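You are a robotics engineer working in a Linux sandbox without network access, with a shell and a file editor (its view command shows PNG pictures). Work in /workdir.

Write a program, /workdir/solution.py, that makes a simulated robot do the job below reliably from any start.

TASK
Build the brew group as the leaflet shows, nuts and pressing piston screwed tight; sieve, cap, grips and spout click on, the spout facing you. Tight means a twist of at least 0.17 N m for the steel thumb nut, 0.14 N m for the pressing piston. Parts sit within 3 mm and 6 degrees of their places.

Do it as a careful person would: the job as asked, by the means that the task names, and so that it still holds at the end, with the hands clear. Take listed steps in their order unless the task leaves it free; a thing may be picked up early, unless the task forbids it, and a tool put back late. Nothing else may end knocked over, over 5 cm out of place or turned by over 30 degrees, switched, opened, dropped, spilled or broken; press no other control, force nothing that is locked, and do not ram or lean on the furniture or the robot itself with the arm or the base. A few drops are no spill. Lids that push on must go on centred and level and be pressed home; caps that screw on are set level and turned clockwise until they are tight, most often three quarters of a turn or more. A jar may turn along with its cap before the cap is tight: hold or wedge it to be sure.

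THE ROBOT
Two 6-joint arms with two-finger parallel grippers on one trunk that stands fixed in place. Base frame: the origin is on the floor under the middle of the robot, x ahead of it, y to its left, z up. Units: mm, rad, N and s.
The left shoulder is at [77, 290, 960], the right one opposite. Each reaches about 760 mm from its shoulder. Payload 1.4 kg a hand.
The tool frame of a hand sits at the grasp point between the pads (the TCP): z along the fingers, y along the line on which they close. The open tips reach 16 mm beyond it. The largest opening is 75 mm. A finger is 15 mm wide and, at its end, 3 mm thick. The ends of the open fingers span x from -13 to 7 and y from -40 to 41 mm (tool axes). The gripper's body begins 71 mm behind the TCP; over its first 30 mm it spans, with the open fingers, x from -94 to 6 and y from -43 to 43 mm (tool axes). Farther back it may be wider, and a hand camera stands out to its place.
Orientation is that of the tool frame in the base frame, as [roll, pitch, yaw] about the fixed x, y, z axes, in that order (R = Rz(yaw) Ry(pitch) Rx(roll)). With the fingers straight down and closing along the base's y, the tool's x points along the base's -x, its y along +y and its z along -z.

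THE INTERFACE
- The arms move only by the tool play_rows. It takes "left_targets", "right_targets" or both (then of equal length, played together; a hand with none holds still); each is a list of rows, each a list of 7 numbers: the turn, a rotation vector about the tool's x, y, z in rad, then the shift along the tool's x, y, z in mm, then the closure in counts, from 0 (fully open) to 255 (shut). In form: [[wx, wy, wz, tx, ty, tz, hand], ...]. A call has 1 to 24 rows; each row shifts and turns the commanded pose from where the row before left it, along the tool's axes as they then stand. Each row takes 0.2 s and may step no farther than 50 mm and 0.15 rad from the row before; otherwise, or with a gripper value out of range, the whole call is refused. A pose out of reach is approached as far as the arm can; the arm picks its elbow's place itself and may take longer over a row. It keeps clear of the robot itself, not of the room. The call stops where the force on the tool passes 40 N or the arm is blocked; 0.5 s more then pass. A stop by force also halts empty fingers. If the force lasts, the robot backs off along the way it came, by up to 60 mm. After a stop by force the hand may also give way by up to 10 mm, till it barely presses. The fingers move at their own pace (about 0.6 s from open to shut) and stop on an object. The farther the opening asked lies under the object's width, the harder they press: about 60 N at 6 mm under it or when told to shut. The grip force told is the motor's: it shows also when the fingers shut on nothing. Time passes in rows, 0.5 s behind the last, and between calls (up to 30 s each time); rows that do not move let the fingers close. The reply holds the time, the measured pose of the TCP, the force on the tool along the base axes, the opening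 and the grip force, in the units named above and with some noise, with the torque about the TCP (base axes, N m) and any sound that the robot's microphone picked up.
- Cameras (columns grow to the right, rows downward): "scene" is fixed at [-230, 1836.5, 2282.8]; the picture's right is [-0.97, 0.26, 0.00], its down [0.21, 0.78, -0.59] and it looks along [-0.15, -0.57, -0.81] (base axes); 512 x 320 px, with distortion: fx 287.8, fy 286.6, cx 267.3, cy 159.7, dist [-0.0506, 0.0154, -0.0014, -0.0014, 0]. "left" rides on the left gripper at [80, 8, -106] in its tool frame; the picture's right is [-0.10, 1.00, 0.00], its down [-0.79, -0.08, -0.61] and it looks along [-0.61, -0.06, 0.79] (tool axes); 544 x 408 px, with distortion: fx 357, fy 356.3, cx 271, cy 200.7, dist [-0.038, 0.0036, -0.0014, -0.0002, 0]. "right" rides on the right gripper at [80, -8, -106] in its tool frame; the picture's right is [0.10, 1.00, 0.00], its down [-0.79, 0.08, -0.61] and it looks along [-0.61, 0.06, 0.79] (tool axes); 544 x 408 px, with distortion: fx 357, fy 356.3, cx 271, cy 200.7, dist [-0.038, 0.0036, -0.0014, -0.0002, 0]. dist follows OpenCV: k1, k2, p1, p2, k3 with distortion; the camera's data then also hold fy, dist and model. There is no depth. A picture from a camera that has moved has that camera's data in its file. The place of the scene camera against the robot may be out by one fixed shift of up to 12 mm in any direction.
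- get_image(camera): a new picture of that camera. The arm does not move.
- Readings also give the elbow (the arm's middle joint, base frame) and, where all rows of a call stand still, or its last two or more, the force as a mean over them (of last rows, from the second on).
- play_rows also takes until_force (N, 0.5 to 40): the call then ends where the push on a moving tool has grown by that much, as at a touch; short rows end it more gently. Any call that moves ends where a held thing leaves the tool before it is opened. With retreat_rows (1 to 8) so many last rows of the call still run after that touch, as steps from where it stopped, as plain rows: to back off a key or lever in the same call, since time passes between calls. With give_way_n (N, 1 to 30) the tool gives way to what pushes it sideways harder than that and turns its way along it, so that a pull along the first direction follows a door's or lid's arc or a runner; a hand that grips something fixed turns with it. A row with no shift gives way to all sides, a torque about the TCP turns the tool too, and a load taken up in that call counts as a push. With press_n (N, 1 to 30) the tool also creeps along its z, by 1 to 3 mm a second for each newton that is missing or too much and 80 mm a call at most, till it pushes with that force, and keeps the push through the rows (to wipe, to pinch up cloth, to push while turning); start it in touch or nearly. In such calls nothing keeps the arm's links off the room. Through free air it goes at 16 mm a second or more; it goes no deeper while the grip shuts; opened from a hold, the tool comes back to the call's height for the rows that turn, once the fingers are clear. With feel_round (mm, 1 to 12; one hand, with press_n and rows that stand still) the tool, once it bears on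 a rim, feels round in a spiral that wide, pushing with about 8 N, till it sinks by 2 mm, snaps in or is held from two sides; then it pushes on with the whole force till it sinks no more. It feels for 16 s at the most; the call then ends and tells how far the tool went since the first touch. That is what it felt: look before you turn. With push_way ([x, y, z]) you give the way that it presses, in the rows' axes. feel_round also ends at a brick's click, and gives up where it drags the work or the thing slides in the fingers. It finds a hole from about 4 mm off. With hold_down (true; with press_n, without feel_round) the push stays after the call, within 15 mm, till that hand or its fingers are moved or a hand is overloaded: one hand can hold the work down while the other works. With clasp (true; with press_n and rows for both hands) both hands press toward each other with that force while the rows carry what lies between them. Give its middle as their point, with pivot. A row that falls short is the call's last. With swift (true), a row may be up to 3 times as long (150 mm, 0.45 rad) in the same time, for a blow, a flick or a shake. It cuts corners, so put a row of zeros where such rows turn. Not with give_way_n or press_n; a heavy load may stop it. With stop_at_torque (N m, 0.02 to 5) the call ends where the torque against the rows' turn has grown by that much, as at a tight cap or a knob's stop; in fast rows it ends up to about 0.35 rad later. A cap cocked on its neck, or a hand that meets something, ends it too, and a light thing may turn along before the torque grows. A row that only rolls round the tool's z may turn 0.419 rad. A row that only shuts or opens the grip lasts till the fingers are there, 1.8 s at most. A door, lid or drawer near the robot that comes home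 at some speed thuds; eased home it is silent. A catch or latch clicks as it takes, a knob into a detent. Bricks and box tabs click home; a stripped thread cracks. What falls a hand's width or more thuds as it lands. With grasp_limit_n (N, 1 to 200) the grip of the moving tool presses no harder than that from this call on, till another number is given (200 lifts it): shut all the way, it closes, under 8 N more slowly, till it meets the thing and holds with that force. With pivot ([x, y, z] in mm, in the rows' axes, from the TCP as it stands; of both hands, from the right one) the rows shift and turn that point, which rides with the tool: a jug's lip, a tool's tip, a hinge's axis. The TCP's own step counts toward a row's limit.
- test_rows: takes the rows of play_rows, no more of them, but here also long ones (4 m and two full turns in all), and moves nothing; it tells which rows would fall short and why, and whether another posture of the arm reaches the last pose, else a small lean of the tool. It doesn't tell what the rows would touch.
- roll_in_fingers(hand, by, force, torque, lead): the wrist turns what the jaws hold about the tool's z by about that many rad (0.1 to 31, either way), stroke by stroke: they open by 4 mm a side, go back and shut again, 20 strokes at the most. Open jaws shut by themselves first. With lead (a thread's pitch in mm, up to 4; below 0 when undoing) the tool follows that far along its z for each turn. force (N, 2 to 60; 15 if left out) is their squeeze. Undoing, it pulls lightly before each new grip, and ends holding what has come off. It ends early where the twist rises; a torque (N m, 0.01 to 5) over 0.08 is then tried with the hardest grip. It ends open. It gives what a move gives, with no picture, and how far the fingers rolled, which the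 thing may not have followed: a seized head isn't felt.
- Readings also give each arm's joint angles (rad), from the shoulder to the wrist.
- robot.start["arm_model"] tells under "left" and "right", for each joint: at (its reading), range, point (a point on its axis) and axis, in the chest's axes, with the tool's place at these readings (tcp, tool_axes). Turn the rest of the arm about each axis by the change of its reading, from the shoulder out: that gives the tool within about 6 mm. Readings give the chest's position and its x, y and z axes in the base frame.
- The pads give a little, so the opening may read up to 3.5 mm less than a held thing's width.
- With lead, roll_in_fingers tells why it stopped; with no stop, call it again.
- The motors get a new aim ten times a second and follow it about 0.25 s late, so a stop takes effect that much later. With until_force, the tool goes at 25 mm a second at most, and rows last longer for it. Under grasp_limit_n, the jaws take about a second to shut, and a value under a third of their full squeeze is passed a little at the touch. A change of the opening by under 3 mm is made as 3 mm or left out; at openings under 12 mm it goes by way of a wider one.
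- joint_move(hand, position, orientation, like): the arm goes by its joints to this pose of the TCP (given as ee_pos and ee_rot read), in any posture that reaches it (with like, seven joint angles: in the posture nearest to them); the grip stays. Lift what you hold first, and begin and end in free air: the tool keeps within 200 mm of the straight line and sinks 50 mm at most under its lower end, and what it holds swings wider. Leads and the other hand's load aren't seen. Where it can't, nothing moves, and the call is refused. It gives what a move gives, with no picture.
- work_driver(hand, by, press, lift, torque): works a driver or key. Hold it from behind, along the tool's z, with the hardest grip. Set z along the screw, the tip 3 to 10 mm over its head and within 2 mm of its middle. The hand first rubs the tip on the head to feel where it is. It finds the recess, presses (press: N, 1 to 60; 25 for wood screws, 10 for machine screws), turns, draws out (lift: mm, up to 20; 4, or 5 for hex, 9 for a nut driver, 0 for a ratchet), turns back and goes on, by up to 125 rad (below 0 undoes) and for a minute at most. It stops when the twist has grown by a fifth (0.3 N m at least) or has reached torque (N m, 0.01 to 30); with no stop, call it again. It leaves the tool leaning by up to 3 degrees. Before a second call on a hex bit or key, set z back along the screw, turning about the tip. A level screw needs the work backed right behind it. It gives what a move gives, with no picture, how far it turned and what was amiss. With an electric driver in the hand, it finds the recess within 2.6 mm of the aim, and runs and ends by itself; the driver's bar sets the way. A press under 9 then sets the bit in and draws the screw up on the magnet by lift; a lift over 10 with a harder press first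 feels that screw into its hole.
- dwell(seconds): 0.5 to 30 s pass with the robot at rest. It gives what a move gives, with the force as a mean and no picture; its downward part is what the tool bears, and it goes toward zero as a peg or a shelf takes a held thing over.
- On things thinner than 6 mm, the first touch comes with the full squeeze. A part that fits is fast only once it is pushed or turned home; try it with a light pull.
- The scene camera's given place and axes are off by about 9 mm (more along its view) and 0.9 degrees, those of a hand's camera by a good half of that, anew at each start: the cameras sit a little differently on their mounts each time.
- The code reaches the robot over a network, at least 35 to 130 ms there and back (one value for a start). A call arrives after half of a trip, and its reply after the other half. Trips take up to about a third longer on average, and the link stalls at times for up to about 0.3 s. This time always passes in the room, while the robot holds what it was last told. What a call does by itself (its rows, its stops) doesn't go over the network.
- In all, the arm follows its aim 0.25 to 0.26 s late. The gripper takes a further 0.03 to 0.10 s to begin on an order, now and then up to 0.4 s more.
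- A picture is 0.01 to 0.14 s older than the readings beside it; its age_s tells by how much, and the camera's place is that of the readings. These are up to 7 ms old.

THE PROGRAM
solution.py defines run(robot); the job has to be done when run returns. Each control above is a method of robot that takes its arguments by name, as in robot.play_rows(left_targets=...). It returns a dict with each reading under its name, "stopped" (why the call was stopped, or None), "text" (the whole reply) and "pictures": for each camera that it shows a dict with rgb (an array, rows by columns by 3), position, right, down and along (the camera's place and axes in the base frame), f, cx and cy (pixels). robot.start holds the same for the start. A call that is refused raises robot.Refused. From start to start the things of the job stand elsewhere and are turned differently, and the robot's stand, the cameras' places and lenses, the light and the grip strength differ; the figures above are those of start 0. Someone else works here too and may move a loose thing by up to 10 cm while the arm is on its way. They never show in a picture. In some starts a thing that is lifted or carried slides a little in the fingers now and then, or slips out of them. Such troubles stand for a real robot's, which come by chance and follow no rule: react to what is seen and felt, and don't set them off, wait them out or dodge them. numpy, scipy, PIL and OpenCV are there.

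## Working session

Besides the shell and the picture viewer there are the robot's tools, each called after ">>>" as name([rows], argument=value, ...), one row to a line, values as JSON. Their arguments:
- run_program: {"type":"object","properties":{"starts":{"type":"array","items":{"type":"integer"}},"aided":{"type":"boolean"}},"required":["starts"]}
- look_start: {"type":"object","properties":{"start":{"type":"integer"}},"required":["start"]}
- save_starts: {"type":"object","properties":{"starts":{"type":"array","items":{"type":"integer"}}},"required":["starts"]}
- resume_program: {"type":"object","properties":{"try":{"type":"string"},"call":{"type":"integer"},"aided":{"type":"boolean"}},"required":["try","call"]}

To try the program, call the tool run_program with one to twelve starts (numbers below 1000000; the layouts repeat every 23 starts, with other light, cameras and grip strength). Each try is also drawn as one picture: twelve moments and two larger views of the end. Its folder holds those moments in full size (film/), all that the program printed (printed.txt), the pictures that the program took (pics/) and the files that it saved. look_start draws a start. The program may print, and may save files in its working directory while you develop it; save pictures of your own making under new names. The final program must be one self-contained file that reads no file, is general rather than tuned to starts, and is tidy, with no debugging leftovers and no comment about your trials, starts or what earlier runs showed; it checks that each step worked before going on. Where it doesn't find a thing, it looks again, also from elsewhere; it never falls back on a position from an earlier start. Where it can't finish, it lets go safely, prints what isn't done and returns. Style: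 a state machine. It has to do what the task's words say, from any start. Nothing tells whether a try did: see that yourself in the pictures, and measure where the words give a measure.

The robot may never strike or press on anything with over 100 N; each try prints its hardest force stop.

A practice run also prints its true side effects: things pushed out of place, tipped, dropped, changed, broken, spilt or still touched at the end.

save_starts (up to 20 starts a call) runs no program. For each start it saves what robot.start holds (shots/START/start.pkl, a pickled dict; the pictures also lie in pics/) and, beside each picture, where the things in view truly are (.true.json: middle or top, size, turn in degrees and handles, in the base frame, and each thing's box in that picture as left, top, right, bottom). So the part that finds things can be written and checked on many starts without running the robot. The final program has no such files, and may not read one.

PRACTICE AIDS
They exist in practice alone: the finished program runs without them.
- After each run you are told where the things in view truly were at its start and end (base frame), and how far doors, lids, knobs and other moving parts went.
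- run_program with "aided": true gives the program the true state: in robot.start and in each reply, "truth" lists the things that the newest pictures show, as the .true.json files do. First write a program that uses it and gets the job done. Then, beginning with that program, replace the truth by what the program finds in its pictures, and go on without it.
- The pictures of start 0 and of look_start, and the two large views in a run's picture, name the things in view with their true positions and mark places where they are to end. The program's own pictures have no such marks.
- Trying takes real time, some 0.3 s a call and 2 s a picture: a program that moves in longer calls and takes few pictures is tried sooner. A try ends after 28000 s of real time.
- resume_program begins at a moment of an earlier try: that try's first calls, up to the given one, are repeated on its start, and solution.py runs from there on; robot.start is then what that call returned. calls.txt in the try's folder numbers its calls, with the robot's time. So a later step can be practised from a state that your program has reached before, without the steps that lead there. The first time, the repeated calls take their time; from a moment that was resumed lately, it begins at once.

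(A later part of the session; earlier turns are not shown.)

```bash
cd /workdir; sort -k3 -n /tmp/mon.txt | tail -2; cat src/a_base.py src/c3_steps.py src/f_arm.py
```

```text
14:23:04 used 2393 avail 1590 5.04 14 15 4 3 345 15 4 3 344 15 4 3 339 15 4 3 345 14 4 3 342 15 4 3 343 14 4 3 344
14:23:24 used 2396 avail 1587 5.02 14 15 4 3 345 15 4 3 344 15 4 3 339 15 4 3 345 14 4 3 342 15 4 3 343 14 4 3 342
"""Builds the brew group with two soft arms and their hand cameras.

Every thing has a geometric model that is fitted to the edges in the pictures. The same fits calibrate
the arms, find the loose parts, tell how a part sits in the fingers and check it once it is placed.
Lengths are in mm, angles in rad, poses are 4 x 4 matrices in the robot's base frame.
"""
import collections
import contextlib
import functools
import heapq
import itertools
import operator

import cv2
import numpy as np
from scipy.optimize import least_squares, linprog
from scipy.spatial import ConvexHull, cKDTree
from scipy.spatial.transform import Rotation

DEG = np.pi / 180
X, Y, Z = np.eye(3)
RANDOM = np.random.default_rng(0)
first = operator.itemgetter(0)


class Trouble(Exception):
    """A step did not go as planned."""


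# ---------------------------------------------------------------- poses

def unit(v):
    v = np.asarray(v, float)
    return v / (np.linalg.norm(v, axis=-1, keepdims=True) + 1e-12)


def wrap(angle, period=2 * np.pi):
    return (angle + period / 2) % period - period / 2


def rot(vector):
    return cv2.Rodrigues(np.asarray(vector, float))[0]


def rotvec(R):
    return Rotation.from_matrix(R[..., :3, :3]).as_rotvec()


def pose(p=(0, 0, 0), R=None):
    T = np.eye(4)
    T[:3, 3] = p
    if R is not None:
        T[:3, :3] = R
    return T


def shift(x=0.0, y=0.0, z=0.0):
    return pose((x, y, z))


def turn(axis, angle):
    return pose(R=rot(np.asarray(axis) * angle))


def inv(T):
    return pose(-T[:3, :3].T @ T[:3, 3], T[:3, :3].T)


def apply(T, points):
    return np.asarray(points) @ T[:3, :3].T + T[:3, 3]


def nudge(T, twist):
    """T moved by a shift and a turn along its own axes."""
    return T @ pose(twist[:3], rot(twist[3:]))


def offset(A, B):
    """The twist that nudges A to B, for single poses or stacks of them."""
    D = np.linalg.inv(A) @ B
    return np.concatenate([D[..., :3, 3], rotvec(D)], -1)


def standing(x, y, z, yaw=0.0):
    return pose((x, y, z), rot(Z * yaw))


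def yaw_of(T):
    return np.arctan2(T[1, 0], T[0, 0])


def angle_between(a, b):
    return np.arccos(np.clip(unit(a) @ unit(b), -1, 1))


def swing(a, b):
    """The smallest rotation that takes direction a to direction b."""
    axis = np.cross(a, b)
    if np.linalg.norm(axis) < 1e-9:
        axis = np.cross(a, X if abs(unit(a)[0]) < 0.9 else Y)
    return rot(unit(axis) * angle_between(a, b))


# ---------------------------------------------------------------- the leaflet's steps

class Step:
    """A part, its seat on the base, how deep it goes in, and how it is made fast.

    The fuss tells how much a tilted hand hinders the fitting.
    """

    def __init__(self, kind, seat, depth, fuss=1.0, press=0, thread=0.0, torque=0.0):
        self.kind, self.seat, self.depth, self.fuss = kind, seat, depth, fuss
        self.press, self.thread, self.torque = press, thread, torque
        self.askew = (1.2 if kind in ("cylinder", "side frame", "head plate") else 2.5) * DEG


STEPS = [
    Step("ejector piston", shift(z=15), 24.3),
    Step("locking pin", pose(PIN_HOLE + 30.2 * Y) @ turn(X, np.pi / 2), 29.5),
    Step("piston ring", shift(z=48.9), 11.1),
    Step("sieve", shift(z=55.5), 4.5, press=22),
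    Step("cylinder", shift(z=41), 98),
    *[Step("spring", shift(s * ROD_X, 0, 61), 78) for s in (1, -1)],
    *[Step("side frame", shift(s * FRAME_X, 0, 14.9), 22.2) for s in (1, -1)],
    Step("head plate", shift(z=120.8), 18.2),
    *[Step("thumb nut", shift(s * ROD_X, 0, 127.2), 11.8, fuss=3, thread=7.5, torque=0.17) for s in (-1, 1)],
    Step("pressing piston", shift(z=103.2), 26, fuss=3, thread=20, torque=0.14),
    Step("plunger", shift(z=143.2), 19.6, fuss=0.5),
    Step("cap", shift(z=163.2), 10, press=22),
    Step("spout", shift(z=178.1), 8.9, fuss=2, press=22),
    *[Step("grip", shift(s * TAB_X, 0, 127.2), 7.5, fuss=3, press=22) for s in (-1, 1)],
]
HOSTS = {"piston ring": "ejector piston", "sieve": "ejector piston", "pressing piston": "head plate",
         "plunger": "pressing piston", "cap": "plunger", "spout": "cap", "grip": "head plate"}
LIFT = 45.0  # how far the hand comes straight down on a part, and lifts it
LET_GO = 3.5  # how far each finger opens to let go at a seat


# ---------------------------------------------------------------- one arm: where it truly is, and how to command it

STIFFNESS = np.array([80, 80, 80, 10, 10, 10]) * 1000.0  # N mm for each rad
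FRICTION = np.array([5, 9, 7.5, 9, 9.2, 10.5]) / 1000  # how far a moving joint trails its command without a load
BACKLASH = np.array([3.1, 1.5, 0.2, 0.35, 1.6, 0.8]) / 1000
FLEX = np.array([0, 0.3, 0.7, 11.0, 15.0, 0]) / 1e6  # bend that the motors do not see, rad for each N mm
# An arm's errors: six joint offsets, the shift of its foot and the tilt of its foot.
ERROR_MEAN = np.array([0, 0.022, 0, 0, 0, 0, 0, 0, 1.2, 0, -0.017])
ERROR_SPREAD = np.array([0.01, 0.012, 0.015, 0.06, 0.03, 0.05, 4, 4, 5, 0.005, 0.01])
HAND_SET = shift(z=-0.7) @ turn(Y, -0.0042)  # how the hand truly sits on the wrist
MID_REACH = np.array([0, 0.8, 1.3, 1.04, 0, 0])


def weight_torques(hand, q):
    T, places, axes = joint_frames(hand, q)
    points = np.array([places[1:3].mean(0), places[2:4].mean(0), places[3], places[4], apply(T, [-40, 0, -100])])
    borne = np.array([[14], [10], [4.5], [4], [7]]) * np.tri(5, 6, 1)
    return (borne * (np.cross(points[:, None] - places, -Z) * axes).sum(2)).sum(0)


def weight_bend(hand, q):
    """How much more than in mid-reach the arm's own weight bends its joints."""
    return FLEX * (weight_torques(hand, q) - [0, 9500, 5500, 400, 0, 0])


def foot(hand, errors):
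    """Where an arm's foot stands, given that the arm was set up to read true in mid-reach."""
    tilt = pose(R=rot([*errors[9:11], 0]))
    read, true = forward(hand, [MID_REACH, MID_REACH + errors[:6]])[:, :3, 3]
    return pose(read - apply(tilt, true) + errors[6:9]) @ tilt


class Arm:
    def __init__(self, hand, reading):
        self.hand, self.mount, self.tint = hand, nominal_mount(hand), np.zeros(2)
        self.q = read_joints(hand, reading)
        self.aim, self.slack, self.bias = self.q.copy(), np.zeros(6), np.zeros(6)
        self.width, self.closure = reading[hand + "_gripper_width"], 0
        self.held, self.in_hand = None, None
        self.calibrate(ERROR_MEAN)

    def calibrate(self, errors):
        self.errors, self.foot = errors, foot(self.hand, errors)

    def resistance(self, q):
        """How far the joints droop under their command, and how far they trail it as they move."""
        sag = weight_torques(self.hand, q) / STIFFNESS
        return 0.028 * sag + (self.pushing(q, -WEIGHT.get(self.held.kind, 0.1) * Z) if self.held else 0), FRICTION + 0.1 * abs(sag)

    @property
    def at_ease(self):
        """The aim that keeps the arm where it is, with no force."""
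        return self.q - self.resistance(self.q)[0]

    @property
    def twist(self):
        """The clockwise torque, in N m, with which the hand turns what it holds."""
        return ((self.at_ease - self.aim - self.resistance(self.q)[1]) * STIFFNESS)[5] / 1000

    def note(self, reading, aims):
        """Takes in a reading after the joints were sent along the aims."""
        q, moved = self.q, self.q + self.slack
        for aim in aims:
            droop, friction = self.resistance(aim)
            q = q.clip(aim + droop - friction, aim + droop + friction)
            moved = moved.clip(q - BACKLASH, q + BACKLASH)
            self.aim, self.slack = aim, moved - q
        self.q, self.width = read_joints(self.hand, reading), reading[self.hand + "_gripper_width"]

    @property
    def bent(self):
        """The joint angles with their play and bend."""
        return self.q + self.slack + weight_bend(self.hand, self.q)

    @property
    def tool(self):
        return self.true_pose(self.bent)

    def true_pose(self, bent):
        return self.foot @ forward(self.hand, bent + self.errors[:6]) @ HAND_SET

    def pose_at(self, q):
        return self.true_pose(q + weight_bend(self.hand, q))

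    def rough_joints(self, T):
        return inverse(self.hand, inv(self.foot) @ T @ inv(HAND_SET)) - self.errors[:6]

    def joints_for(self, T):
        q = self.rough_joints(T)
        return q - weight_bend(self.hand, q)

    def lead(self, path):
        """Aims that lie far enough ahead of a path for the joints to follow it against their friction and play."""
        aims, q, side = [], self.q + self.slack, ((self.aim - self.at_ease) / FRICTION).clip(-1, 1) / 2
        for target in path:
            moves, (droop, friction) = abs(target - q) > 0.0003, self.resistance(target)
            side, q = np.where(moves, np.sign(target - q), side), np.where(moves, target, q)
            aims.append(target + side * (friction + BACKLASH) - droop)
        return aims

    def driving(self, joints, steps):
        """Aims that take some joints through steps from where they are, while friction holds the others."""
        aims = np.tile(self.at_ease, (len(steps), 1))
        aims[:, joints] = np.array(self.lead(self.q + self.slack + steps))[:, joints]
        return aims

    def trimming(self, steps):
        """Aims that bring the joints a small step further, always from the same side."""
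        swings = np.outer([2.2, 2.2, -0.8, -0.8], self.resistance(self.q)[1])
        return self.at_ease + steps + self.slack - BACKLASH + self.bias + swings

    def pushing(self, q, force, point=None):
        """What to add to an aim so that the tool pushes with a force at a point."""
        J = jacobian(self.hand, q)
        torque = np.zeros(3) if point is None else np.cross(point - self.pose_at(q)[:3, 3], force)
        return J.T @ np.r_[force, torque] / STIFFNESS

    def rows(self, aims, closures):
        poses = forward(self.hand, np.array([self.aim, *aims]))
        return [[*step[3:], *step[:3], closure] for step, closure in zip(offset(poses[:-1], poses[1:]).tolist(), closures)]

    def shapes(self, width=None):
        """The gripper's solids with their poses in the tool frame."""
        half = (self.width if width is None else width) / 2
        return [(FINGERS[self.hand, s], shift(y=s * half)) for s in (1, -1)] + [(PALM, np.eye(4)), (CAMERA_ARM, np.eye(4))]

    def balls(self, q):
        """Centres and radii of balls that cover the upper arm, the forearm, the wrist and the hand."""
        T, places, _ = joint_frames(self.hand, q + self.errors[:6])
        centres = np.r_[np.linspace(places[1], places[2], 5), np.linspace(places[2], places[3], 7)[1:], places[4:5],
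                        apply(T, HAND_BALLS[:, :3])]
        return apply(self.foot, centres), np.r_[np.full(5, 60.0), np.full(5, 45.0), 55, 62, HAND_BALLS[:, 3]]


class Levers:
    """How three joints steer a point of the tool: some drive it along an axis, the others trim it sideways."""

    def __init__(self, arm, point, axis):
        J = jacobian(arm.hand, arm.q + arm.errors[:6])
        self.J = J = J[:3] + np.cross(J[3:].T, arm.tool[:3, :3] @ point).T

        def worth(joints):
            return abs(unit(J[:, joints[0]]) @ axis * np.linalg.det(unit(J[:, joints].T))) * (0.6 if 2 in joints else 1)

        drive, *trims = max([1, 3, 4], [1, 2, 4], [3, 1, 4], [2, 1, 4], key=worth)
        self.drives, self.trims = ([drive], trims) if axis[2] > 0.5 else ([3, 4], [1])
        self.rate = self.steps(axis, self.drives)
        self.rate /= axis @ J @ self.rate

    def steps(self, way, joints=None):
        """The turns of the joints that best move the point along a way."""
        steps, joints = np.zeros(6), joints or self.drives + self.trims
        steps[joints] = np.linalg.pinv(self.J[:, joints]) @ way
        return steps

    def aside(self, way):
        """How far the driving joints alone would miss the end of a way."""
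        return np.linalg.norm(way - self.J @ self.steps(way, self.drives))


def closure_for(width):
    return int(round(255 * (1 - np.clip(width, 0, WIDEST) / WIDEST)))


def stepped(hand, waypoints, length=40.0, angle=0.13):
    """The straight joint path through the waypoints, cut into steps no longer than given; the first is left out."""
    path = []
    for a, b in zip(waypoints, waypoints[1:]):
        poses = forward(hand, np.linspace(a, b, 9))
        far = np.linalg.norm(np.diff(poses[:, :3, 3], axis=0), axis=1).max() / length
        wide = np.linalg.norm(rotvec(poses[:-1, :3, :3].transpose(0, 2, 1) @ poses[1:, :3, :3]), axis=1).max() / angle
        path += list(np.linspace(a, b, int(8 * max(far, wide)) + 2)[1:])
    return path


class Body:
    """The robot's two arms, and the calls that move them."""

    def __init__(self, robot):
        self.robot, self.reading = robot, robot.start
        self.arms = {hand: Arm(hand, robot.start) for hand in HANDS}
        self.sounds = ""

    def other(self, arm):
        return self.arms[OTHER[arm.hand]]

    def rest(self, arm):
        """Makes the arm's command its present pose."""
        aim = arm.at_ease.clip(*JOINT_RANGE)
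        T = forward(arm.hand, aim)
        with contextlib.suppress(self.robot.Refused):
            self.reading = self.robot.joint_move(hand=arm.hand, position=T[:3, 3].tolist(),
                                                 orientation=Rotation.from_matrix(T[:3, :3]).as_euler("xyz").tolist())
        arm.note(self.reading, [aim])

    def take_in(self, arm, reading, aims):
        trace_motion(arm, reading, aims)
        self.reading = reading
        self.sounds += reading["text"]
        arm.note(reading, aims)
        self.other(arm).note(reading, [])
        trace_call(arm, reading)

    def play(self, arm, orders, width=None, **options):
        """Sends aims for the joints and widths for the fingers to an arm, in turn. Tells whether all were carried out."""
        pace, rows, done = 3 if options.get("swift") else 1, [], True
        for order in orders if width is None else [width, *orders]:
            path = [rows[-1][0] if rows else arm.aim]
            if np.ndim(order):
                path = stepped(arm.hand, path + [order.clip(*JOINT_RANGE)], 49 * pace, 0.147 * pace)
            else:
                arm.closure = closure_for(order)
            rows += [(aim, arm.closure) for aim in path]
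        while rows and done:
            (aims, closures), rows = zip(*rows[:24]), rows[24:]
            self.take_in(arm, self.robot.play_rows(**{arm.hand + "_targets": arm.rows(aims, closures)}, **options), aims)
            done = not self.reading["stopped"] and "out of reach" not in self.reading["text"]
        if not done:
            self.rest(arm)
        if arm.held and arm.width < 2.5:
            lost, arm.held = arm.held, None
            lost.T = arm.tool @ arm.in_hand
            raise Trouble("the %s slipped from the fingers" % lost.kind)
        return done

    def follow(self, arm, waypoints, length=40.0, width=None):
        """Moves along straight joint paths and eases into the last waypoint."""
        path = stepped(arm.hand, [arm.q + arm.slack, *waypoints], length, 0.125)
        before = path[-2] if len(path) > 1 else arm.q + arm.slack
        return self.play(arm, arm.lead(path[:-1] + [0.2 * before + 0.8 * path[-1], path[-1], path[-1]]), width)

    def line(self, arm, target, length=15.0, width=None):
        """Moves the tool in a straight line."""
        start = arm.tool
        twist = offset(start, target)
        count = int(np.linalg.norm(twist[:3]) / (0.95 * length)) + 1
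        return self.follow(arm, [arm.joints_for(nudge(start, twist * k / count)) for k in range(1, count + 1)], length, width)

    def correct(self, arm, target):
        """Takes out most of a small error with all joints."""
        miss, ahead = arm.joints_for(target) - arm.q - arm.slack, arm.aim - arm.at_ease
        _, friction = arm.resistance(arm.q)
        lag = np.where(np.sign(miss) * ahead > 0.5 * friction, np.minimum(abs(ahead), 1.2 * friction), 0.85 * friction + BACKLASH)
        self.play(arm, [arm.at_ease + (abs(miss) > 0.0015) * (miss + np.sign(miss) * lag)])

    def settle(self, arm, target, point, axis=Z, within=0.5, short=(-1.0, 1.0), tries=8, span=15.0):
        """Brings a point of the tool over its target, short of it along an axis by so much. Gives the error left.

        The joints land a little off at random, so a few are trimmed again and again while friction holds the rest.
        A wrong roll counts as much as it shifts what lies a span away from the point.
        """
        trims = []
        for attempt in range(tries + 1):
            levers, miss = Levers(arm, point, axis), apply(target, point) - apply(arm.tool, point)
            roll = -offset(arm.tool, target)[5]
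            rolling = roll * np.eye(6)[5] * (span * abs(roll) > 0.6 * within)
            steps = rolling + levers.steps(miss - levers.J @ rolling)
            arm.bias[trims] = (arm.bias[trims] + 0.3 * steps[trims]).clip(-0.006, 0.006)
            ahead, error, hover = -miss @ axis, np.hypot(levers.aside(miss), span * roll), min(np.mean(short), 5.5)
            level, true = short[0] - 0.15 * attempt < ahead < short[1] + 0.15 * attempt, error < within * (1 + 0.15 * attempt)
            trace('     settle', error, ahead, levers.drives, steps * 1000)
            if attempt == tries or level and true:
                return error
            if error > 5 and ahead > -2:
                trims = []
                self.correct(arm, pose(max(hover, 2) * levers.J @ levers.rate) @ target)
                continue
            heights = np.interp(range(6), (1, 4), (5.5, hover))
            aims = arm.driving([] if level else levers.drives, steps + np.outer(heights, levers.rate))
            trims = [] if true else levers.trims + [5] * bool(rolling[5])
            aims[2:, trims] = arm.trimming(steps)[:, trims]
            self.play(arm, aims[2 * level:])

    def advance(self, arm, target, point, axis, depth):
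        """Drives a point of the tool through its target, so deep against an axis, while friction holds the trimmed joints."""
        levers, miss = Levers(arm, point, axis), apply(target, point) - apply(arm.tool, point)
        steps = levers.steps(miss) + np.outer(np.interp(range(6), (0, 4), (min(-miss @ axis - 1, 3), -depth)), levers.rate)
        eased = arm.at_ease + steps[-1] * np.isin(range(6), levers.drives)
        self.play(arm, [*arm.driving(levers.drives, steps), eased])

    def push(self, arm, point, axis, force, stir=0.0):
        """Pushes with a point of the tool against an axis, ever harder up to a force, while a sideways force goes round."""
        levers = Levers(arm, point, axis)
        rates = levers.steps(-axis) * np.linalg.norm(levers.J, axis=0)
        lag = np.sign(rates) * (abs(rates) > 0.25) * arm.resistance(arm.q)[1]
        efforts = np.r_[np.linspace(0.2, 0.4, 10 if stir else 1), 0.45, 0.6, 0.8, np.ones(7 if stir else 3), 0.7, 0.4, 0.15, 0]
        angles = np.arange(len(efforts)) * 0.9
        stirs = stir * np.interp(angles, (0, 9, 17, 20), (0.5, 1, 1.2, 0))
        forces = np.c_[stirs * np.cos(angles), stirs * np.sin(angles), -force * efforts] @ swing(Z, axis).T
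        self.play(arm, [arm.at_ease + lag + arm.pushing(arm.q, force, apply(arm.tool, point)) for force in forces])

    def look(self, arm):
        return Shot(Picture(self.robot.get_image(camera=arm.hand)["pictures"][arm.hand]), arm)

    def grip(self, arm, width, force=200):
        """Opens the fingers to a width, or with a width of zero shuts them with a force."""
        return self.play(arm, [], width, grasp_limit_n=force)
```

```bash
cd /workdir; cat src/m_worker.py
```

```text
# ---------------------------------------------------------------- skills: moving, looking, taking and fitting

SURVEY = {  # x, y, z, heading, pitch, lean
    "left": ((270, 540, 970, -40, 5, -5), (310, 480, 940, -20, 10, -15), (410, 550, 940, -50, 15, 5),
             (470, 370, 940, 90, 10, 0), (500, 410, 1000, -40, 15, 10), (440, 330, 940, -40, 15, -10),
             (310, 310, 940, -40, 15, -15), (500, 120, 940, -30, 15, -15), (400, 20, 940, -70, 15, 0)),
    "right": ((300, -440, 940, 50, 5, 10), (370, -420, 940, 30, 10, 15), (490, -370, 940, 90, -30, 0),
              (520, -280, 970, 30, 15, 0), (420, -240, 940, -40, 10, 0), (310, -260, 940, 30, 15, 15),
              (420, -280, 940, 50, 15, 10), (450, -120, 940, 90, 5, 0), (360, 50, 940, 40, 15, 15))}
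CLOSE_UPS = ((0, -85, -75, 60), (0, -85, 75, 25), (0, 85, 75, 50), (0, 85, -75, 30), (1, -85, 95, 45))  # board, x, y, elevation
IN_FINGERS = sigmas((1.0, 0.2, 1.0), (1.0, 3.0, 1.0))
SLID = sigmas((4, 0, 4), (0, 12, 0))
PLAY = sigmas(0.15, 0.2)
PAD = shift(z=10)


class Worker:
    def __init__(self, robot):
        self.body = Body(robot)
        self.arms = list(self.body.arms.values())
        self.bench, self.base, self.built = None, None, {}
        self.drag_force = {arm: 7.0 for arm in self.arms}

    # -- moving

    def space(self, arm, but=None):
        other = self.body.other(arm)
        return Space(arm, self.bench, but, [other.balls(other.q)])

    def travel(self, arm, goal, width=None):
        """Takes an arm to a posture on a free way; the other arm makes room if it has to."""
        other = self.body.other(arm)
        if self.space(arm).clearance(goal) < min(Space(arm, self.bench).clearance(goal), 5):
            self.park(other)
        change = width is not None and abs(width - arm.width) > 3
        early = change and self.space(arm).clearance(arm.q, width) > 8
        arm.width = width if early else arm.width
        way = self.space(arm).path(goal, patient=self.parked(other))
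        if way is None and not self.parked(other):
            if not np.allclose(goal, parking(arm)):
                self.park(other)
            way = self.space(arm).path(goal)
        if way is None:
            raise Trouble("no free way for the %s arm" % arm.hand)
        done = self.body.follow(arm, way, 30 if len(way) > 1 else 40, width if early else None)
        if not done or (abs(offset(arm.pose_at(goal), arm.tool)) > sigmas(16, 4)).any():
            raise Trouble("the %s arm was held up" % arm.hand)
        if change and not early:
            self.body.grip(arm, width)

    def parked(self, arm):
        return abs(arm.q - parking(arm)).max() < 0.1

    def park(self, arm):
        if not self.parked(arm):
            self.travel(arm, parking(arm))

    # -- looking

    def survey(self):
        """Pictures of the whole bench from well above it; each time from somewhat other places."""
        shots = []
        for arm in self.arms:
            for k, (*place, heading, pitch, lean) in enumerate(SURVEY[arm.hand]):
                elsewhere = standing(*RANDOM.normal(0, [20, 20, 0, 0.15]) * bool(self.bench))
                goal = arm.joints_for(hand_pose(place, heading * DEG, pitch * DEG, lean * DEG) @ elsewhere).clip(*JOINT_RANGE)
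                if not self.bench:
                    self.body.follow(arm, [goal], width={0: 75, 1: 45, 2: 14}.get(k))
                elif self.space(arm).clearance(goal) > 12:
                    self.travel(arm, goal, 14)
                shots.append(self.body.look(arm))
            self.park(arm) if self.bench else self.body.follow(arm, [parking(arm)])
        return shots

    def adjust(self, shots, sightings):
        calibrate(self.arms, [sighting for sighting in sightings if sighting.count > 20])
        for shot in shots:
            shot.locate()

    def register(self, shots, boards, spread, reaches):
        """Fits the arms' errors and the places of the boards and the base to the edges in some pictures."""
        things, landmarks = self.bench.things if self.bench else [], boards + [self.base] * bool(self.base)
        sightings = [Sighting(shot, landmark, things, spread, reaches) for shot in shots for landmark in landmarks]
        self.adjust(shots, [sighting for sighting in sightings if sighting.support > 0.35])
        self.bench = Bench(boards, *colour_plan(shots, "table"), things)

    def take_stock(self, steps):
        """Calibrates the cameras and the arms on the boards and the base, and finds the parts."""
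        self.bench = self.base = None
        for arm in self.arms:
            self.body.rest(arm)
            self.body.follow(arm, [parking(arm)])
        shots = self.survey()
        for arm in self.arms:
            own = [shot for shot in shots if shot.arm is arm]
            fit_mount(arm, own[:2] + own[4::2])
            arm.tint = table_tint([shot.picture for shot in own])
        self.adjust(shots, [])
        boards = rough_boards(shots)
        for reach in (50, 25, 10):
            self.adjust(shots, [Sighting(shot, board, [], sigmas(8, 3), (reach, reach), ColourPicture(shot, ["wood"], ["table"]))
                                for shot in shots for board in boards])
        self.register(shots, boards, sigmas(8, 3), (5, 4, 3, 2))
        self.base = Thing("base", self.find_base(shots))
        self.bench.things = [self.base]
        self.register(shots, boards, sigmas(8, 3), (4, 3, 2, 1.5))
        self.register(shots, boards, sigmas(8, 3), (3, 2, 1.5, 1.5))
        self.find_parts(shots, steps)
        shots += self.close_ups()
        self.register(shots, boards, sigmas(5, 0.5), (8, 6, 4, 3, 2))
        self.register(shots, boards, sigmas(8, 3), (3, 2, 1.5, 1.5))
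        self.find_parts(shots, steps)

    def close_ups(self):
        """Pictures of the boards from as low as the arms work."""
        shots = []
        for k, arm in enumerate(self.arms):
            for across, x, y, elevation in CLOSE_UPS:
                board = self.bench.boards[k - across]
                with contextlib.suppress(Trouble):
                    spot = apply(board.T, [(x, SIDE[arm.hand] * y, 20)])
                    shots.append(self.view_of(board, 210, [arm], shots[-1:], elevation, spot))
            self.park(arm)
        return shots

    def search(self, steps):
        """Finds the boards and the loose parts anew."""
        shots = self.survey()
        for board in self.bench.boards:
            starts = board.T, fit_by_colour(board.kind, board.T, shots)
            board.T = max((fit_thing(board.kind, T, shots, self.bench.things, LYING_FLAT) for T in starts), key=first)[1]
        self.bench = Bench(self.bench.boards, *colour_plan(shots, "table"), self.bench.things)
        self.find_parts(shots, steps)

    def find_base(self, shots, near=np.zeros(3), within=2000):
        score, T = Search(self.bench, shots, self.loose).find("base", near, within)
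        if score < 0.3:
            raise Trouble("the base was not found")
        options = T, T @ turn(Z, np.pi)
        if self.base:
            return max(options, key=lambda option: option[:3, 0] @ self.base.T[:3, 0])
        return max(options, key=lambda option: label_contrast(option, shots))

    @property
    def loose(self):
        return [thing for thing in self.bench.things if thing is not self.base and thing not in self.built]

    def find_parts(self, shots, steps):
        """Finds the parts for some steps anew."""
        self.bench.things = [self.base, *self.built]
        search = Search(self.bench, shots, self.bench.things)
        for kind in sorted((step.kind for step in steps), key=list(PAINT).index):
            score, T = search.find(kind)
            if score > 0.28:
                self.bench.things.append(Thing(kind, T))
                search.add(self.bench.things[-1])
            trace_thing(kind, score, T)

    def view_of(self, thing, distance, arms, shots=(), elevation=55, points=None):
        """A picture of a thing, or of some points at it, from another side than the given ones."""
        return self.body.look(self.aim_at(thing, distance, arms, [shot.camera for shot in shots], elevation, points))

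    def aim_at(self, thing, distance, arms, cameras, elevation, points=None):
        """Takes the best placed of the arms to a good view, and gives that arm."""
        points = apply(thing.T, probes(thing.kind)) if points is None else points
        screens = [other.shown() for other in self.bench.things if other is not thing and np.linalg.norm(other.middle - thing.middle) < 220]
        options = []
        for arm in arms:
            other = self.body.other(arm)
            hand = [Shown(solid, [Link(other.tool @ T)]) for solid, T in other.shapes()] if len(arms) == 1 else []
            space = self.space(arm) if hand else Space(arm, self.bench)
            cost, goal = space.viewpoint(points, distance, cameras, elevation, screens + hand)
            options.append((cost + 0.25 * self.parked(arm) + np.linalg.norm(SHOULDERS[arm.hand] - thing.middle) / 2000, arm, goal))
        _, arm, goal = min(options, key=first)
        if goal is None:
            raise Trouble("no view of the " + thing.kind)
        self.travel(arm, goal, WIDEST)
        return arm

    def inspect(self, thing):
        """Takes a close look at a loose part from two sides, or more if it is not where it was."""
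        shots, others = [], [other for other in self.bench.things if other is not thing]
        for extra in (0, 0, 120, 0, 120):
            shots = shots[-3:] + [self.view_of(thing, 160 + 1.2 * thing.solid.radius + extra, self.arms, shots[-2:])]
            if len(shots) > 1:
                score, T = Search(self.bench, shots, others).find(thing.kind, thing.middle, 60 if len(shots) == 2 else 160)
                trace_thing(thing.kind, score, T, shots)
                if score > 0.3:
                    moved = np.linalg.norm(apply(T, thing.solid.middle) - thing.middle)
                    thing.T = T
                    if score > FOUND and moved < 30:
                        return True
        return False

    def move_build(self, T):
        for thing in [*self.built, self.base]:
            thing.T = T @ inv(self.base.T) @ thing.T

    def measure(self, shots, holder=None, free=None):
        """Fits the build, the hands and a held part to pictures that were all taken as things now stand.

        Gives the likeness of each thing, and for each arm the change from its own reckoning to the fit.
        """
        stand = Link(self.base.T, sigmas((0.7, 0.7, 0.02), (0.01, 0.01, 0.4)))
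        tools = {arm: Link(arm.tool, sigmas(0.6, 0.1)) for arm in self.arms}
        items = {self.base: Shown(self.base.solid, [stand])}
        for thing in self.built:
            spread = sigmas(2, 4) if thing is free else PLAY
            items[thing] = Shown(thing.solid, [stand, Link(inv(stand.T) @ thing.T, spread)])
        if holder:
            free = holder.held
            items[free] = Shown(free.solid, [tools[holder], Link(PAD, IN_FINGERS), Link(inv(PAD) @ holder.in_hand)])
        views = []
        for shot in shots:
            other = self.body.other(shot.arm)
            hand = [Shown(solid, [tools[other], Link(T)], 0) for solid, T in other.shapes()]
            views.append(shot.view([*items.values(), *hand], tools[shot.arm]))
        fit(views, (7, 5, 4, 3, 2, 1.5), 300)
        if free and fit_anew(free.kind, items[free], shots, views, SLID if holder else sigmas((2, 2, 6), 4)):
            fit(views, (3, 2, 1.5), 300)
        for thing, item in items.items():
            thing.T = chained(item.links)
        if holder:
            holder.in_hand = chained(items[free].links[1:])
        trace_views(views, items[free or self.base])
        return ({thing: mean_likeness(thing.kind, item, shots, views) for thing, item in items.items()},
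                {arm: tools[arm].T @ inv(arm.tool) for arm in self.arms})

    # -- the base

    def look_at_base(self):
        shots, riders = [], [Thing(thing.kind, inv(self.base.T) @ thing.T) for thing in self.built]
        for _ in range(3):
            shots.append(self.view_of(self.base, 270, [arm for arm in self.arms if not arm.held], shots))
            score, T = refit_base(self.base.T, shots, self.loose, riders)
            if score < FOUND and len(shots) > 1:
                score, T = refit_base(self.find_base(shots, self.base.middle, 200), shots, self.loose, riders)
            trace_thing("base", score, T)
            if score > FOUND:
                return self.move_build(T)
        raise Trouble("the base was not found")

    def drag_base(self, goal):
        """Takes the base by a rod, bears half its weight and slides it some way toward its goal."""
        taken = (self.bench.ground(PLAN) > TABLE) | (self.bench.room == 0)
        for thing in self.loose:
            taken[cells_of(thing.cloud)] = True
        room, options = depth_in(~taken) - depth_in(taken), []
        for side in (1, -1):
            way = pulls(self.base.T, goal, side, room)
            for part in (way, way[:1]):
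                if found := rod_grasp(self.arms, self.bench, self.base, side, part):
                    options.append((base_error(part[-1][1], goal, room) + found[0], side, part, *found[1:]))
                    break
        if not options:
            raise Trouble("no hold on the base")
        _, side, way, arm, tool = min(options, key=first)
        self.park(self.body.other(arm))
        self.travel(arm, arm.joints_for(tool @ shift(z=-LIFT)), 36)
        self.body.line(arm, tool)
        self.body.grip(arm, 0)
        for pull, _ in way if 4 < arm.width < 10 else ():
            start, force = arm.tool, self.drag_force[arm] * unit(pull) + 10 * Z
            shares = np.r_[0, 0, 0, np.linspace(0, 1, 12), np.ones(5)]
            efforts = np.r_[0.25, 0.5, 0.75, np.ones(13), 0.75, 0.5, 0.25, 0]
            path = [arm.joints_for(pose(share * pull) @ start) for share in shares]
            self.body.play(arm, [q + arm.pushing(q, effort * force) - arm.resistance(q)[0] for q, effort in zip(path, efforts)])
            moved = (arm.tool - start)[:3, 3] * [1, 1, 0]
            self.move_build(dragged(self.base.T, side, moved))
            self.drag_force[arm] = np.clip(self.drag_force[arm] + 0.2 * (pull - moved) @ unit(pull), 2, 16)
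            trace('  drag', arm.hand, pull, moved, self.base.T[:2, 3], yaw_of(self.base.T) / DEG, self.drag_force[arm])
        self.body.play(arm, [arm.at_ease])
        self.body.line(arm, arm.tool @ shift(z=-LIFT), width=36)

    # -- taking and putting down

    def last_look(self, arm, thing):
        """A part's likeness from just over it, and how far off the arm reckons it. The things round it tell the height."""
        shot, tool = self.body.look(arm), Link(arm.tool, sigmas(1.0, 0.05))
        near = [other for other in self.bench.things + self.bench.boards
                if other is not thing and np.linalg.norm(other.middle - thing.middle) < 150 + other.solid.radius]
        spreads = np.outer([3] + [1] * len(near), sigmas((0.5, 0.5, 0.05), (0.02, 0.02, 0.3)))
        items = [Shown(one.solid, [Link(pose(one.middle), spread), Link(pose(-one.middle) @ one.T)])
                 for one, spread in zip([thing, *near], spreads)]
        view = shot.view(items, tool)
        fit([view], (10, 9, 7, 5, 4, 3, 2, 1.5), 160)
        trace_views([view], items[0])
        seen = arm.tool @ inv(tool.T) @ chained(items[0].links)
        return likeness(thing.kind, shot, view, items[0])[0], apply(seen, thing.solid.middle) - thing.middle

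    def take(self, thing, move):
        """Picks a part up. Tells whether it was there."""
        arm, body = move.arm, self.body
        self.park(body.other(arm))
        self.travel(arm, arm.joints_for(shift(z=LIFT) @ move.pick), move.opening)
        score, miss = self.last_look(arm, thing)
        trace('  take', thing.kind, arm.hand, score, miss)
        if score < 0.25 or np.linalg.norm(miss) > 8:
            return False
        tool = pose(miss) @ move.pick
        body.line(arm, shift(z=16) @ tool)
        if np.linalg.norm((arm.tool - tool)[:2, 3]) > (move.opening - move.grasp.width) / 5:
            body.correct(arm, shift(z=14) @ tool)
        if not self.close_on(thing, move, tool):
            return False
        body.line(arm, shift(z=LIFT) @ arm.tool)
        thing.T = arm.tool @ arm.in_hand
        return True

    def close_on(self, thing, move, tool):
        """Comes down on a part from just above and shuts the fingers. Tells whether they hold it as planned."""
        arm, body = move.arm, self.body
        body.line(arm, shift(z=0.5) @ tool, 5)
        for attempt in range(3):
            error = body.settle(arm, shift(z=1.3 * attempt) @ tool, PAD[:3, 3], within=1.4, tries=3)
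            slip = offset(arm.tool, tool)
            body.grip(arm, 0, SQUEEZE.get(thing.kind, 200))
            excess = arm.width - move.grasp.width
            trace('  shut', arm.width, move.grasp.width, error, slip * [1, 1, 1, 57, 57, 57])
            if -4.5 < excess < 1.8:
                arm.held, arm.in_hand = thing, nudge(np.eye(4), slip * [1, 0, 1, 0, 1, 0]) @ inv(move.grasp.T)
                return True
            if excess < 0 or attempt == 2:
                break
            body.grip(arm, move.opening)
        self.let_go(arm, move.opening)
        return False

    def let_go(self, arm, width, up=LIFT):
        self.body.play(arm, [arm.at_ease])
        if arm.held:
            arm.held.T, arm.held = arm.tool @ arm.in_hand, None
        self.body.line(arm, shift(z=up) @ arm.tool, 10, width)

    def put_down(self, move):
        arm, thing = move.arm, move.arm.held
        self.park(self.body.other(arm))
        tool = move.goal @ move.grasp.T
        cloud = apply(tool @ arm.in_hand, thing.solid.extremes)
        tool = shift(z=(self.bench.ground(cloud) - cloud[:, 2]).max()) @ tool
        self.travel(arm, arm.joints_for(shift(z=LIFT) @ tool))
        self.body.line(arm, shift(z=-3.5) @ tool, 7)
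        self.let_go(arm, min(move.grasp.width + 16, WIDEST))

    # -- fitting

    def off_seat(self, thing, seat):
        """The twist from a seat to a built part, leaving out the turns that make no difference."""
        twists = offset(seat, thing.T @ symmetries(thing.kind, 360))
        return twists[np.linalg.norm(twists[:, 3:], axis=1).argmin()]

    def seat_of(self, step):
        """Where a step's part belongs, given how the part that takes it stands."""
        seat = self.base.T @ step.seat
        for host, earlier in self.built.items():
            if host.kind == HOSTS.get(step.kind):
                due, mouth_ = self.base.T @ earlier.seat, apply(seat, step.depth * Z)
                seat = pose((apply(nudge(due, self.off_seat(host, due)) @ inv(due), mouth_) - mouth_) * [0.8, 0.8, 1]) @ seat
        return seat

    def present(self, arm, step, spin, earlier):
        """Holds the part over its seat and looks at both with both cameras. Gives the seat as the arm reckons it."""
        thing, other, cloud = arm.held, self.body.other(arm), arm.held.solid.cloud
        foot = cloud[cloud[:, 2] < 12]
        foot = foot[::len(foot) // 30 + 1]
        for attempt in range(3):
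            tool = self.seat_of(step) @ shift(z=step.depth + 7) @ spin @ inv(arm.in_hand)
            if leeway(arm.joints_for(tool), 0.46) < 0.02:
                raise Trouble("the %s sits too far askew in the fingers" % thing.kind)
            if np.linalg.norm((tool - arm.tool)[:3, 3]) > 20:
                self.travel(arm, arm.joints_for(pose(10 * Z + self.seat_of(step)[:3, 2] * [16, 16, 4]) @ tool))
            elif self.space(arm).clearance(arm.joints_for(tool)) < Space(arm, self.bench).clearance(arm.joints_for(tool)) - 10:
                self.park(other)
            self.body.line(arm, tool, 6)
            thing.T = arm.tool @ arm.in_hand
            own = self.body.look(arm)
            if attempt and not self.parked(other):
                side = self.body.look(other)
            else:
                side = self.view_of(thing, 185 + thing.solid.radius / 2, [other], [own, *earlier], 25, apply(thing.T, np.r_[foot, foot - 7 * Z]))
            earlier[:] = [side]
            before = arm.in_hand
            scores, changes = self.measure([own, side], arm)
            trace('  scores', np.array(list(scores.values())), 'hand', offset(before, arm.in_hand) * [1, 1, 1, 57, 57, 57],
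                  'shift', [apply(changes[a], thing.middle) - thing.middle for a in self.arms], true_in(self.base, thing))
            if scores.pop(thing) < 0.12 or max(scores.values()) < 0.2:
                raise Trouble("the %s is not seen over its seat" % thing.kind)
            seat = inv(changes[arm]) @ self.seat_of(step) @ spin
            if np.linalg.norm(offset(seat, arm.tool @ arm.in_hand)[3:6 if thing.kind in NOT_ROUND else 5]) < step.askew:
                break
        return seat

    def short_of(self, arm, seat):
        """How far the held part still is from its seat; without end if it is beside it."""
        twist = offset(seat, arm.tool @ arm.in_hand)
        return twist[2] if np.linalg.norm(twist[:2]) < 4 else np.inf

    def enter(self, arm, entry, depth):
        """Pecks with the held part round the mouth of its seat until it goes in so deep. Tells whether it did."""
        body, axis, point = self.body, entry[:3, 2], arm.in_hand[:3, 3]
        span = min(arm.held.solid.radius, 40) if arm.held.kind in NOT_ROUND else 12

        def height():
            return offset(entry, arm.tool @ arm.in_hand)[2]

        for attempt in range(6):
            if self.short_of(arm, entry) < -depth:
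                break
            spot = entry @ pose(RANDOM.normal(0, 0.25 * attempt ** 0.5, 3) * [1, 1, 0])
            error = body.settle(arm, spot @ inv(arm.in_hand), point, axis, 0.5, (1.5, 12), 7, span)
            trace('  over', error, offset(entry, spot)[:2], offset(entry, arm.tool @ arm.in_hand) * [1, 1, 1, 57, 57, 57])
            body.advance(arm, spot @ inv(arm.in_hand), point, axis, 5.5 if axis[2] > 0.5 else 3)
            trace('  peck', offset(entry, arm.tool @ arm.in_hand) * [1, 1, 1, 57, 57, 57])
            if height() > -depth and (height() < -1 or attempt % 3 == 2 or axis[2] < 0.5):
                body.push(arm, point, axis, 4 if axis[2] > 0.5 else 5.5, 1.5)
                trace('  stir', offset(entry, arm.tool @ arm.in_hand) * [1, 1, 1, 57, 57, 57])
        return self.short_of(arm, entry) < -depth

    def insert(self, arm, step, seat):
        """Works the held part into its seat. Tells whether it went in."""
        body, axis, point = self.body, seat[:3, 2], arm.in_hand[:3, 3]
        body.sounds = ""
        if not self.enter(arm, seat @ shift(z=step.depth), 1.2 if step.press else 2.7):
            if not step.press or self.short_of(arm, seat) > step.depth + 1.5:
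                return False
        if self.short_of(arm, seat) > step.thread + 5 and not step.press:
            body.line(arm, seat @ shift(z=step.thread - 3) @ inv(arm.in_hand), 6)
            trace('  slid', offset(seat, arm.tool @ arm.in_hand) * [1, 1, 1, 57, 57, 57])
        for force, stir in ((0.6 * step.press, 0), (step.press, 0), (1.3 * step.press, 2)) if step.press else ((4, 1), (9, 2.5), (20, 3)):
            if "click" in body.sounds if step.press else self.short_of(arm, seat) < step.thread + (1.5 if force < 10 else 3):
                return True
            body.push(arm, point, axis, force, stir)
            trace('  push', force, stir, offset(seat, arm.tool @ arm.in_hand) * [1, 1, 1, 57, 57, 57])
        return "click" in body.sounds or self.short_of(arm, seat) < (2.5 if step.press else step.thread + 6)

    def withdraw(self, arm, step, seat):
        self.body.line(arm, seat @ shift(z=step.depth + 12) @ inv(arm.in_hand), 8)

    def misfit(self, thing, shots):
        """A built part's likeness in pictures, and the twist by which it is off its seat."""
        scores, _ = self.measure(shots, free=thing)
        twist = self.off_seat(thing, self.seat_of(self.built[thing]))
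        trace('  misfit', thing.kind, scores[thing], twist * [1, 1, 1, 57, 57, 57], true_in(self.base, thing))
        return scores[thing], twist

    def fresh_views(self, thing):
        """A picture of a built part with each hand, from other places than where they are."""
        for arm in self.arms:
            self.aim_at(thing, 190 + thing.solid.radius, [arm], [hand.tool @ hand.mount for hand in self.arms], 35)
        return [self.body.look(arm) for arm in self.arms if not self.parked(arm)]

    # -- screwing

    def run_on(self, arm):
        """Turns a part that has just been set on its thread as far as the hand can, so that the thread takes."""
        thing, sweep = arm.held, [arm.tool]
        thing.T, arm.held = arm.tool @ arm.in_hand, None
        space, onward = self.space(arm, thing), pose(thing.middle) @ turn(Z, -15 * DEG) @ pose(-thing.middle)
        while len(sweep) < 10:
            q = arm.joints_for(onward @ sweep[-1])
            if leeway(q) < 0.03 or space.clearance(q) < 0:
                break
            sweep.append(onward @ sweep[-1])
        self.body.play(arm, turning(arm, sweep, 5), swift=True)
        trace('  run on', len(sweep), 'lag', (arm.aim - arm.at_ease) * 1000, 'off', offset(sweep[-1], arm.tool) * [1, 1, 1, 57, 57, 57], arm.twist)

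    def screw(self, thing, step):
        """Turns a part down its thread with a light grip that slips in the end, then tightens it. Tells whether it is tight."""
        seat, width, body = self.seat_of(step), HOLDS[thing.kind][0][2], self.body
        arm, sweep = widest_sweep(self.arms, self.bench, thing, seat)
        if arm is None:
            raise Trouble("no hand can turn the " + thing.kind)
        self.park(body.other(arm))
        self.travel(arm, arm.joints_for(shift(z=24) @ sweep[0]), width + SCREW_PLAY)
        body.line(arm, sweep[0], 7)
        body.settle(arm, sweep[0], PAD[:3, 3], within=1.5, short=(-1.5, 2.5), tries=2)
        tight = False
        for stroke in range(7):
            orders = [width + SCREW_PLAY, *swinging_back(arm, sweep)] if stroke else []
            body.play(arm, [*orders, 0, *turning(arm, sweep, 4)], swift=True, grasp_limit_n=14)
            trace('  stroke', 'lag', (arm.aim - arm.at_ease) * 1000, 'off', offset(sweep[-1], arm.tool) * [1, 1, 1, 57, 57, 57], arm.width, arm.twist)
            if abs(arm.width - width) > 4:
                break
            if DEV.peek: self.misfit(thing, [body.look(arm)]); trace(true_of(thing.kind, thing.middle))
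            if (arm.twist > 0.12 or stroke == 6) and (tight := self.tighten(arm, sweep, width, step.torque)):
                break
        self.let_go(arm, width + SCREW_PLAY, 20)
        return tight

    def tighten(self, arm, sweep, width, torque):
        """Takes a part hard and twists it with about twice a torque. Tells whether it held out against that."""
        self.body.play(arm, [width + SCREW_PLAY, *swinging_back(arm, sweep[-3:]), 0], swift=True, grasp_limit_n=200)
        for _ in range(8):
            before, lag = arm.q[5], arm.resistance(arm.q)[1][5]
            twisting = jacobian(arm.hand, arm.q)[5] * -1000 * (torque + 0.2) / STIFFNESS - lag * np.eye(6)[5]
            self.body.play(arm, [arm.at_ease + share * twisting for share in (0.5, 1, 1, 1)])
            trace('  tighten', (arm.q[5] - before) * 1000, (arm.aim - arm.at_ease) * 1000, arm.twist, arm.width)
            if not 0.08 < arm.twist < torque + 0.1:
                break
        return arm.twist > torque + 0.1 and abs(arm.width - width) < 4
```

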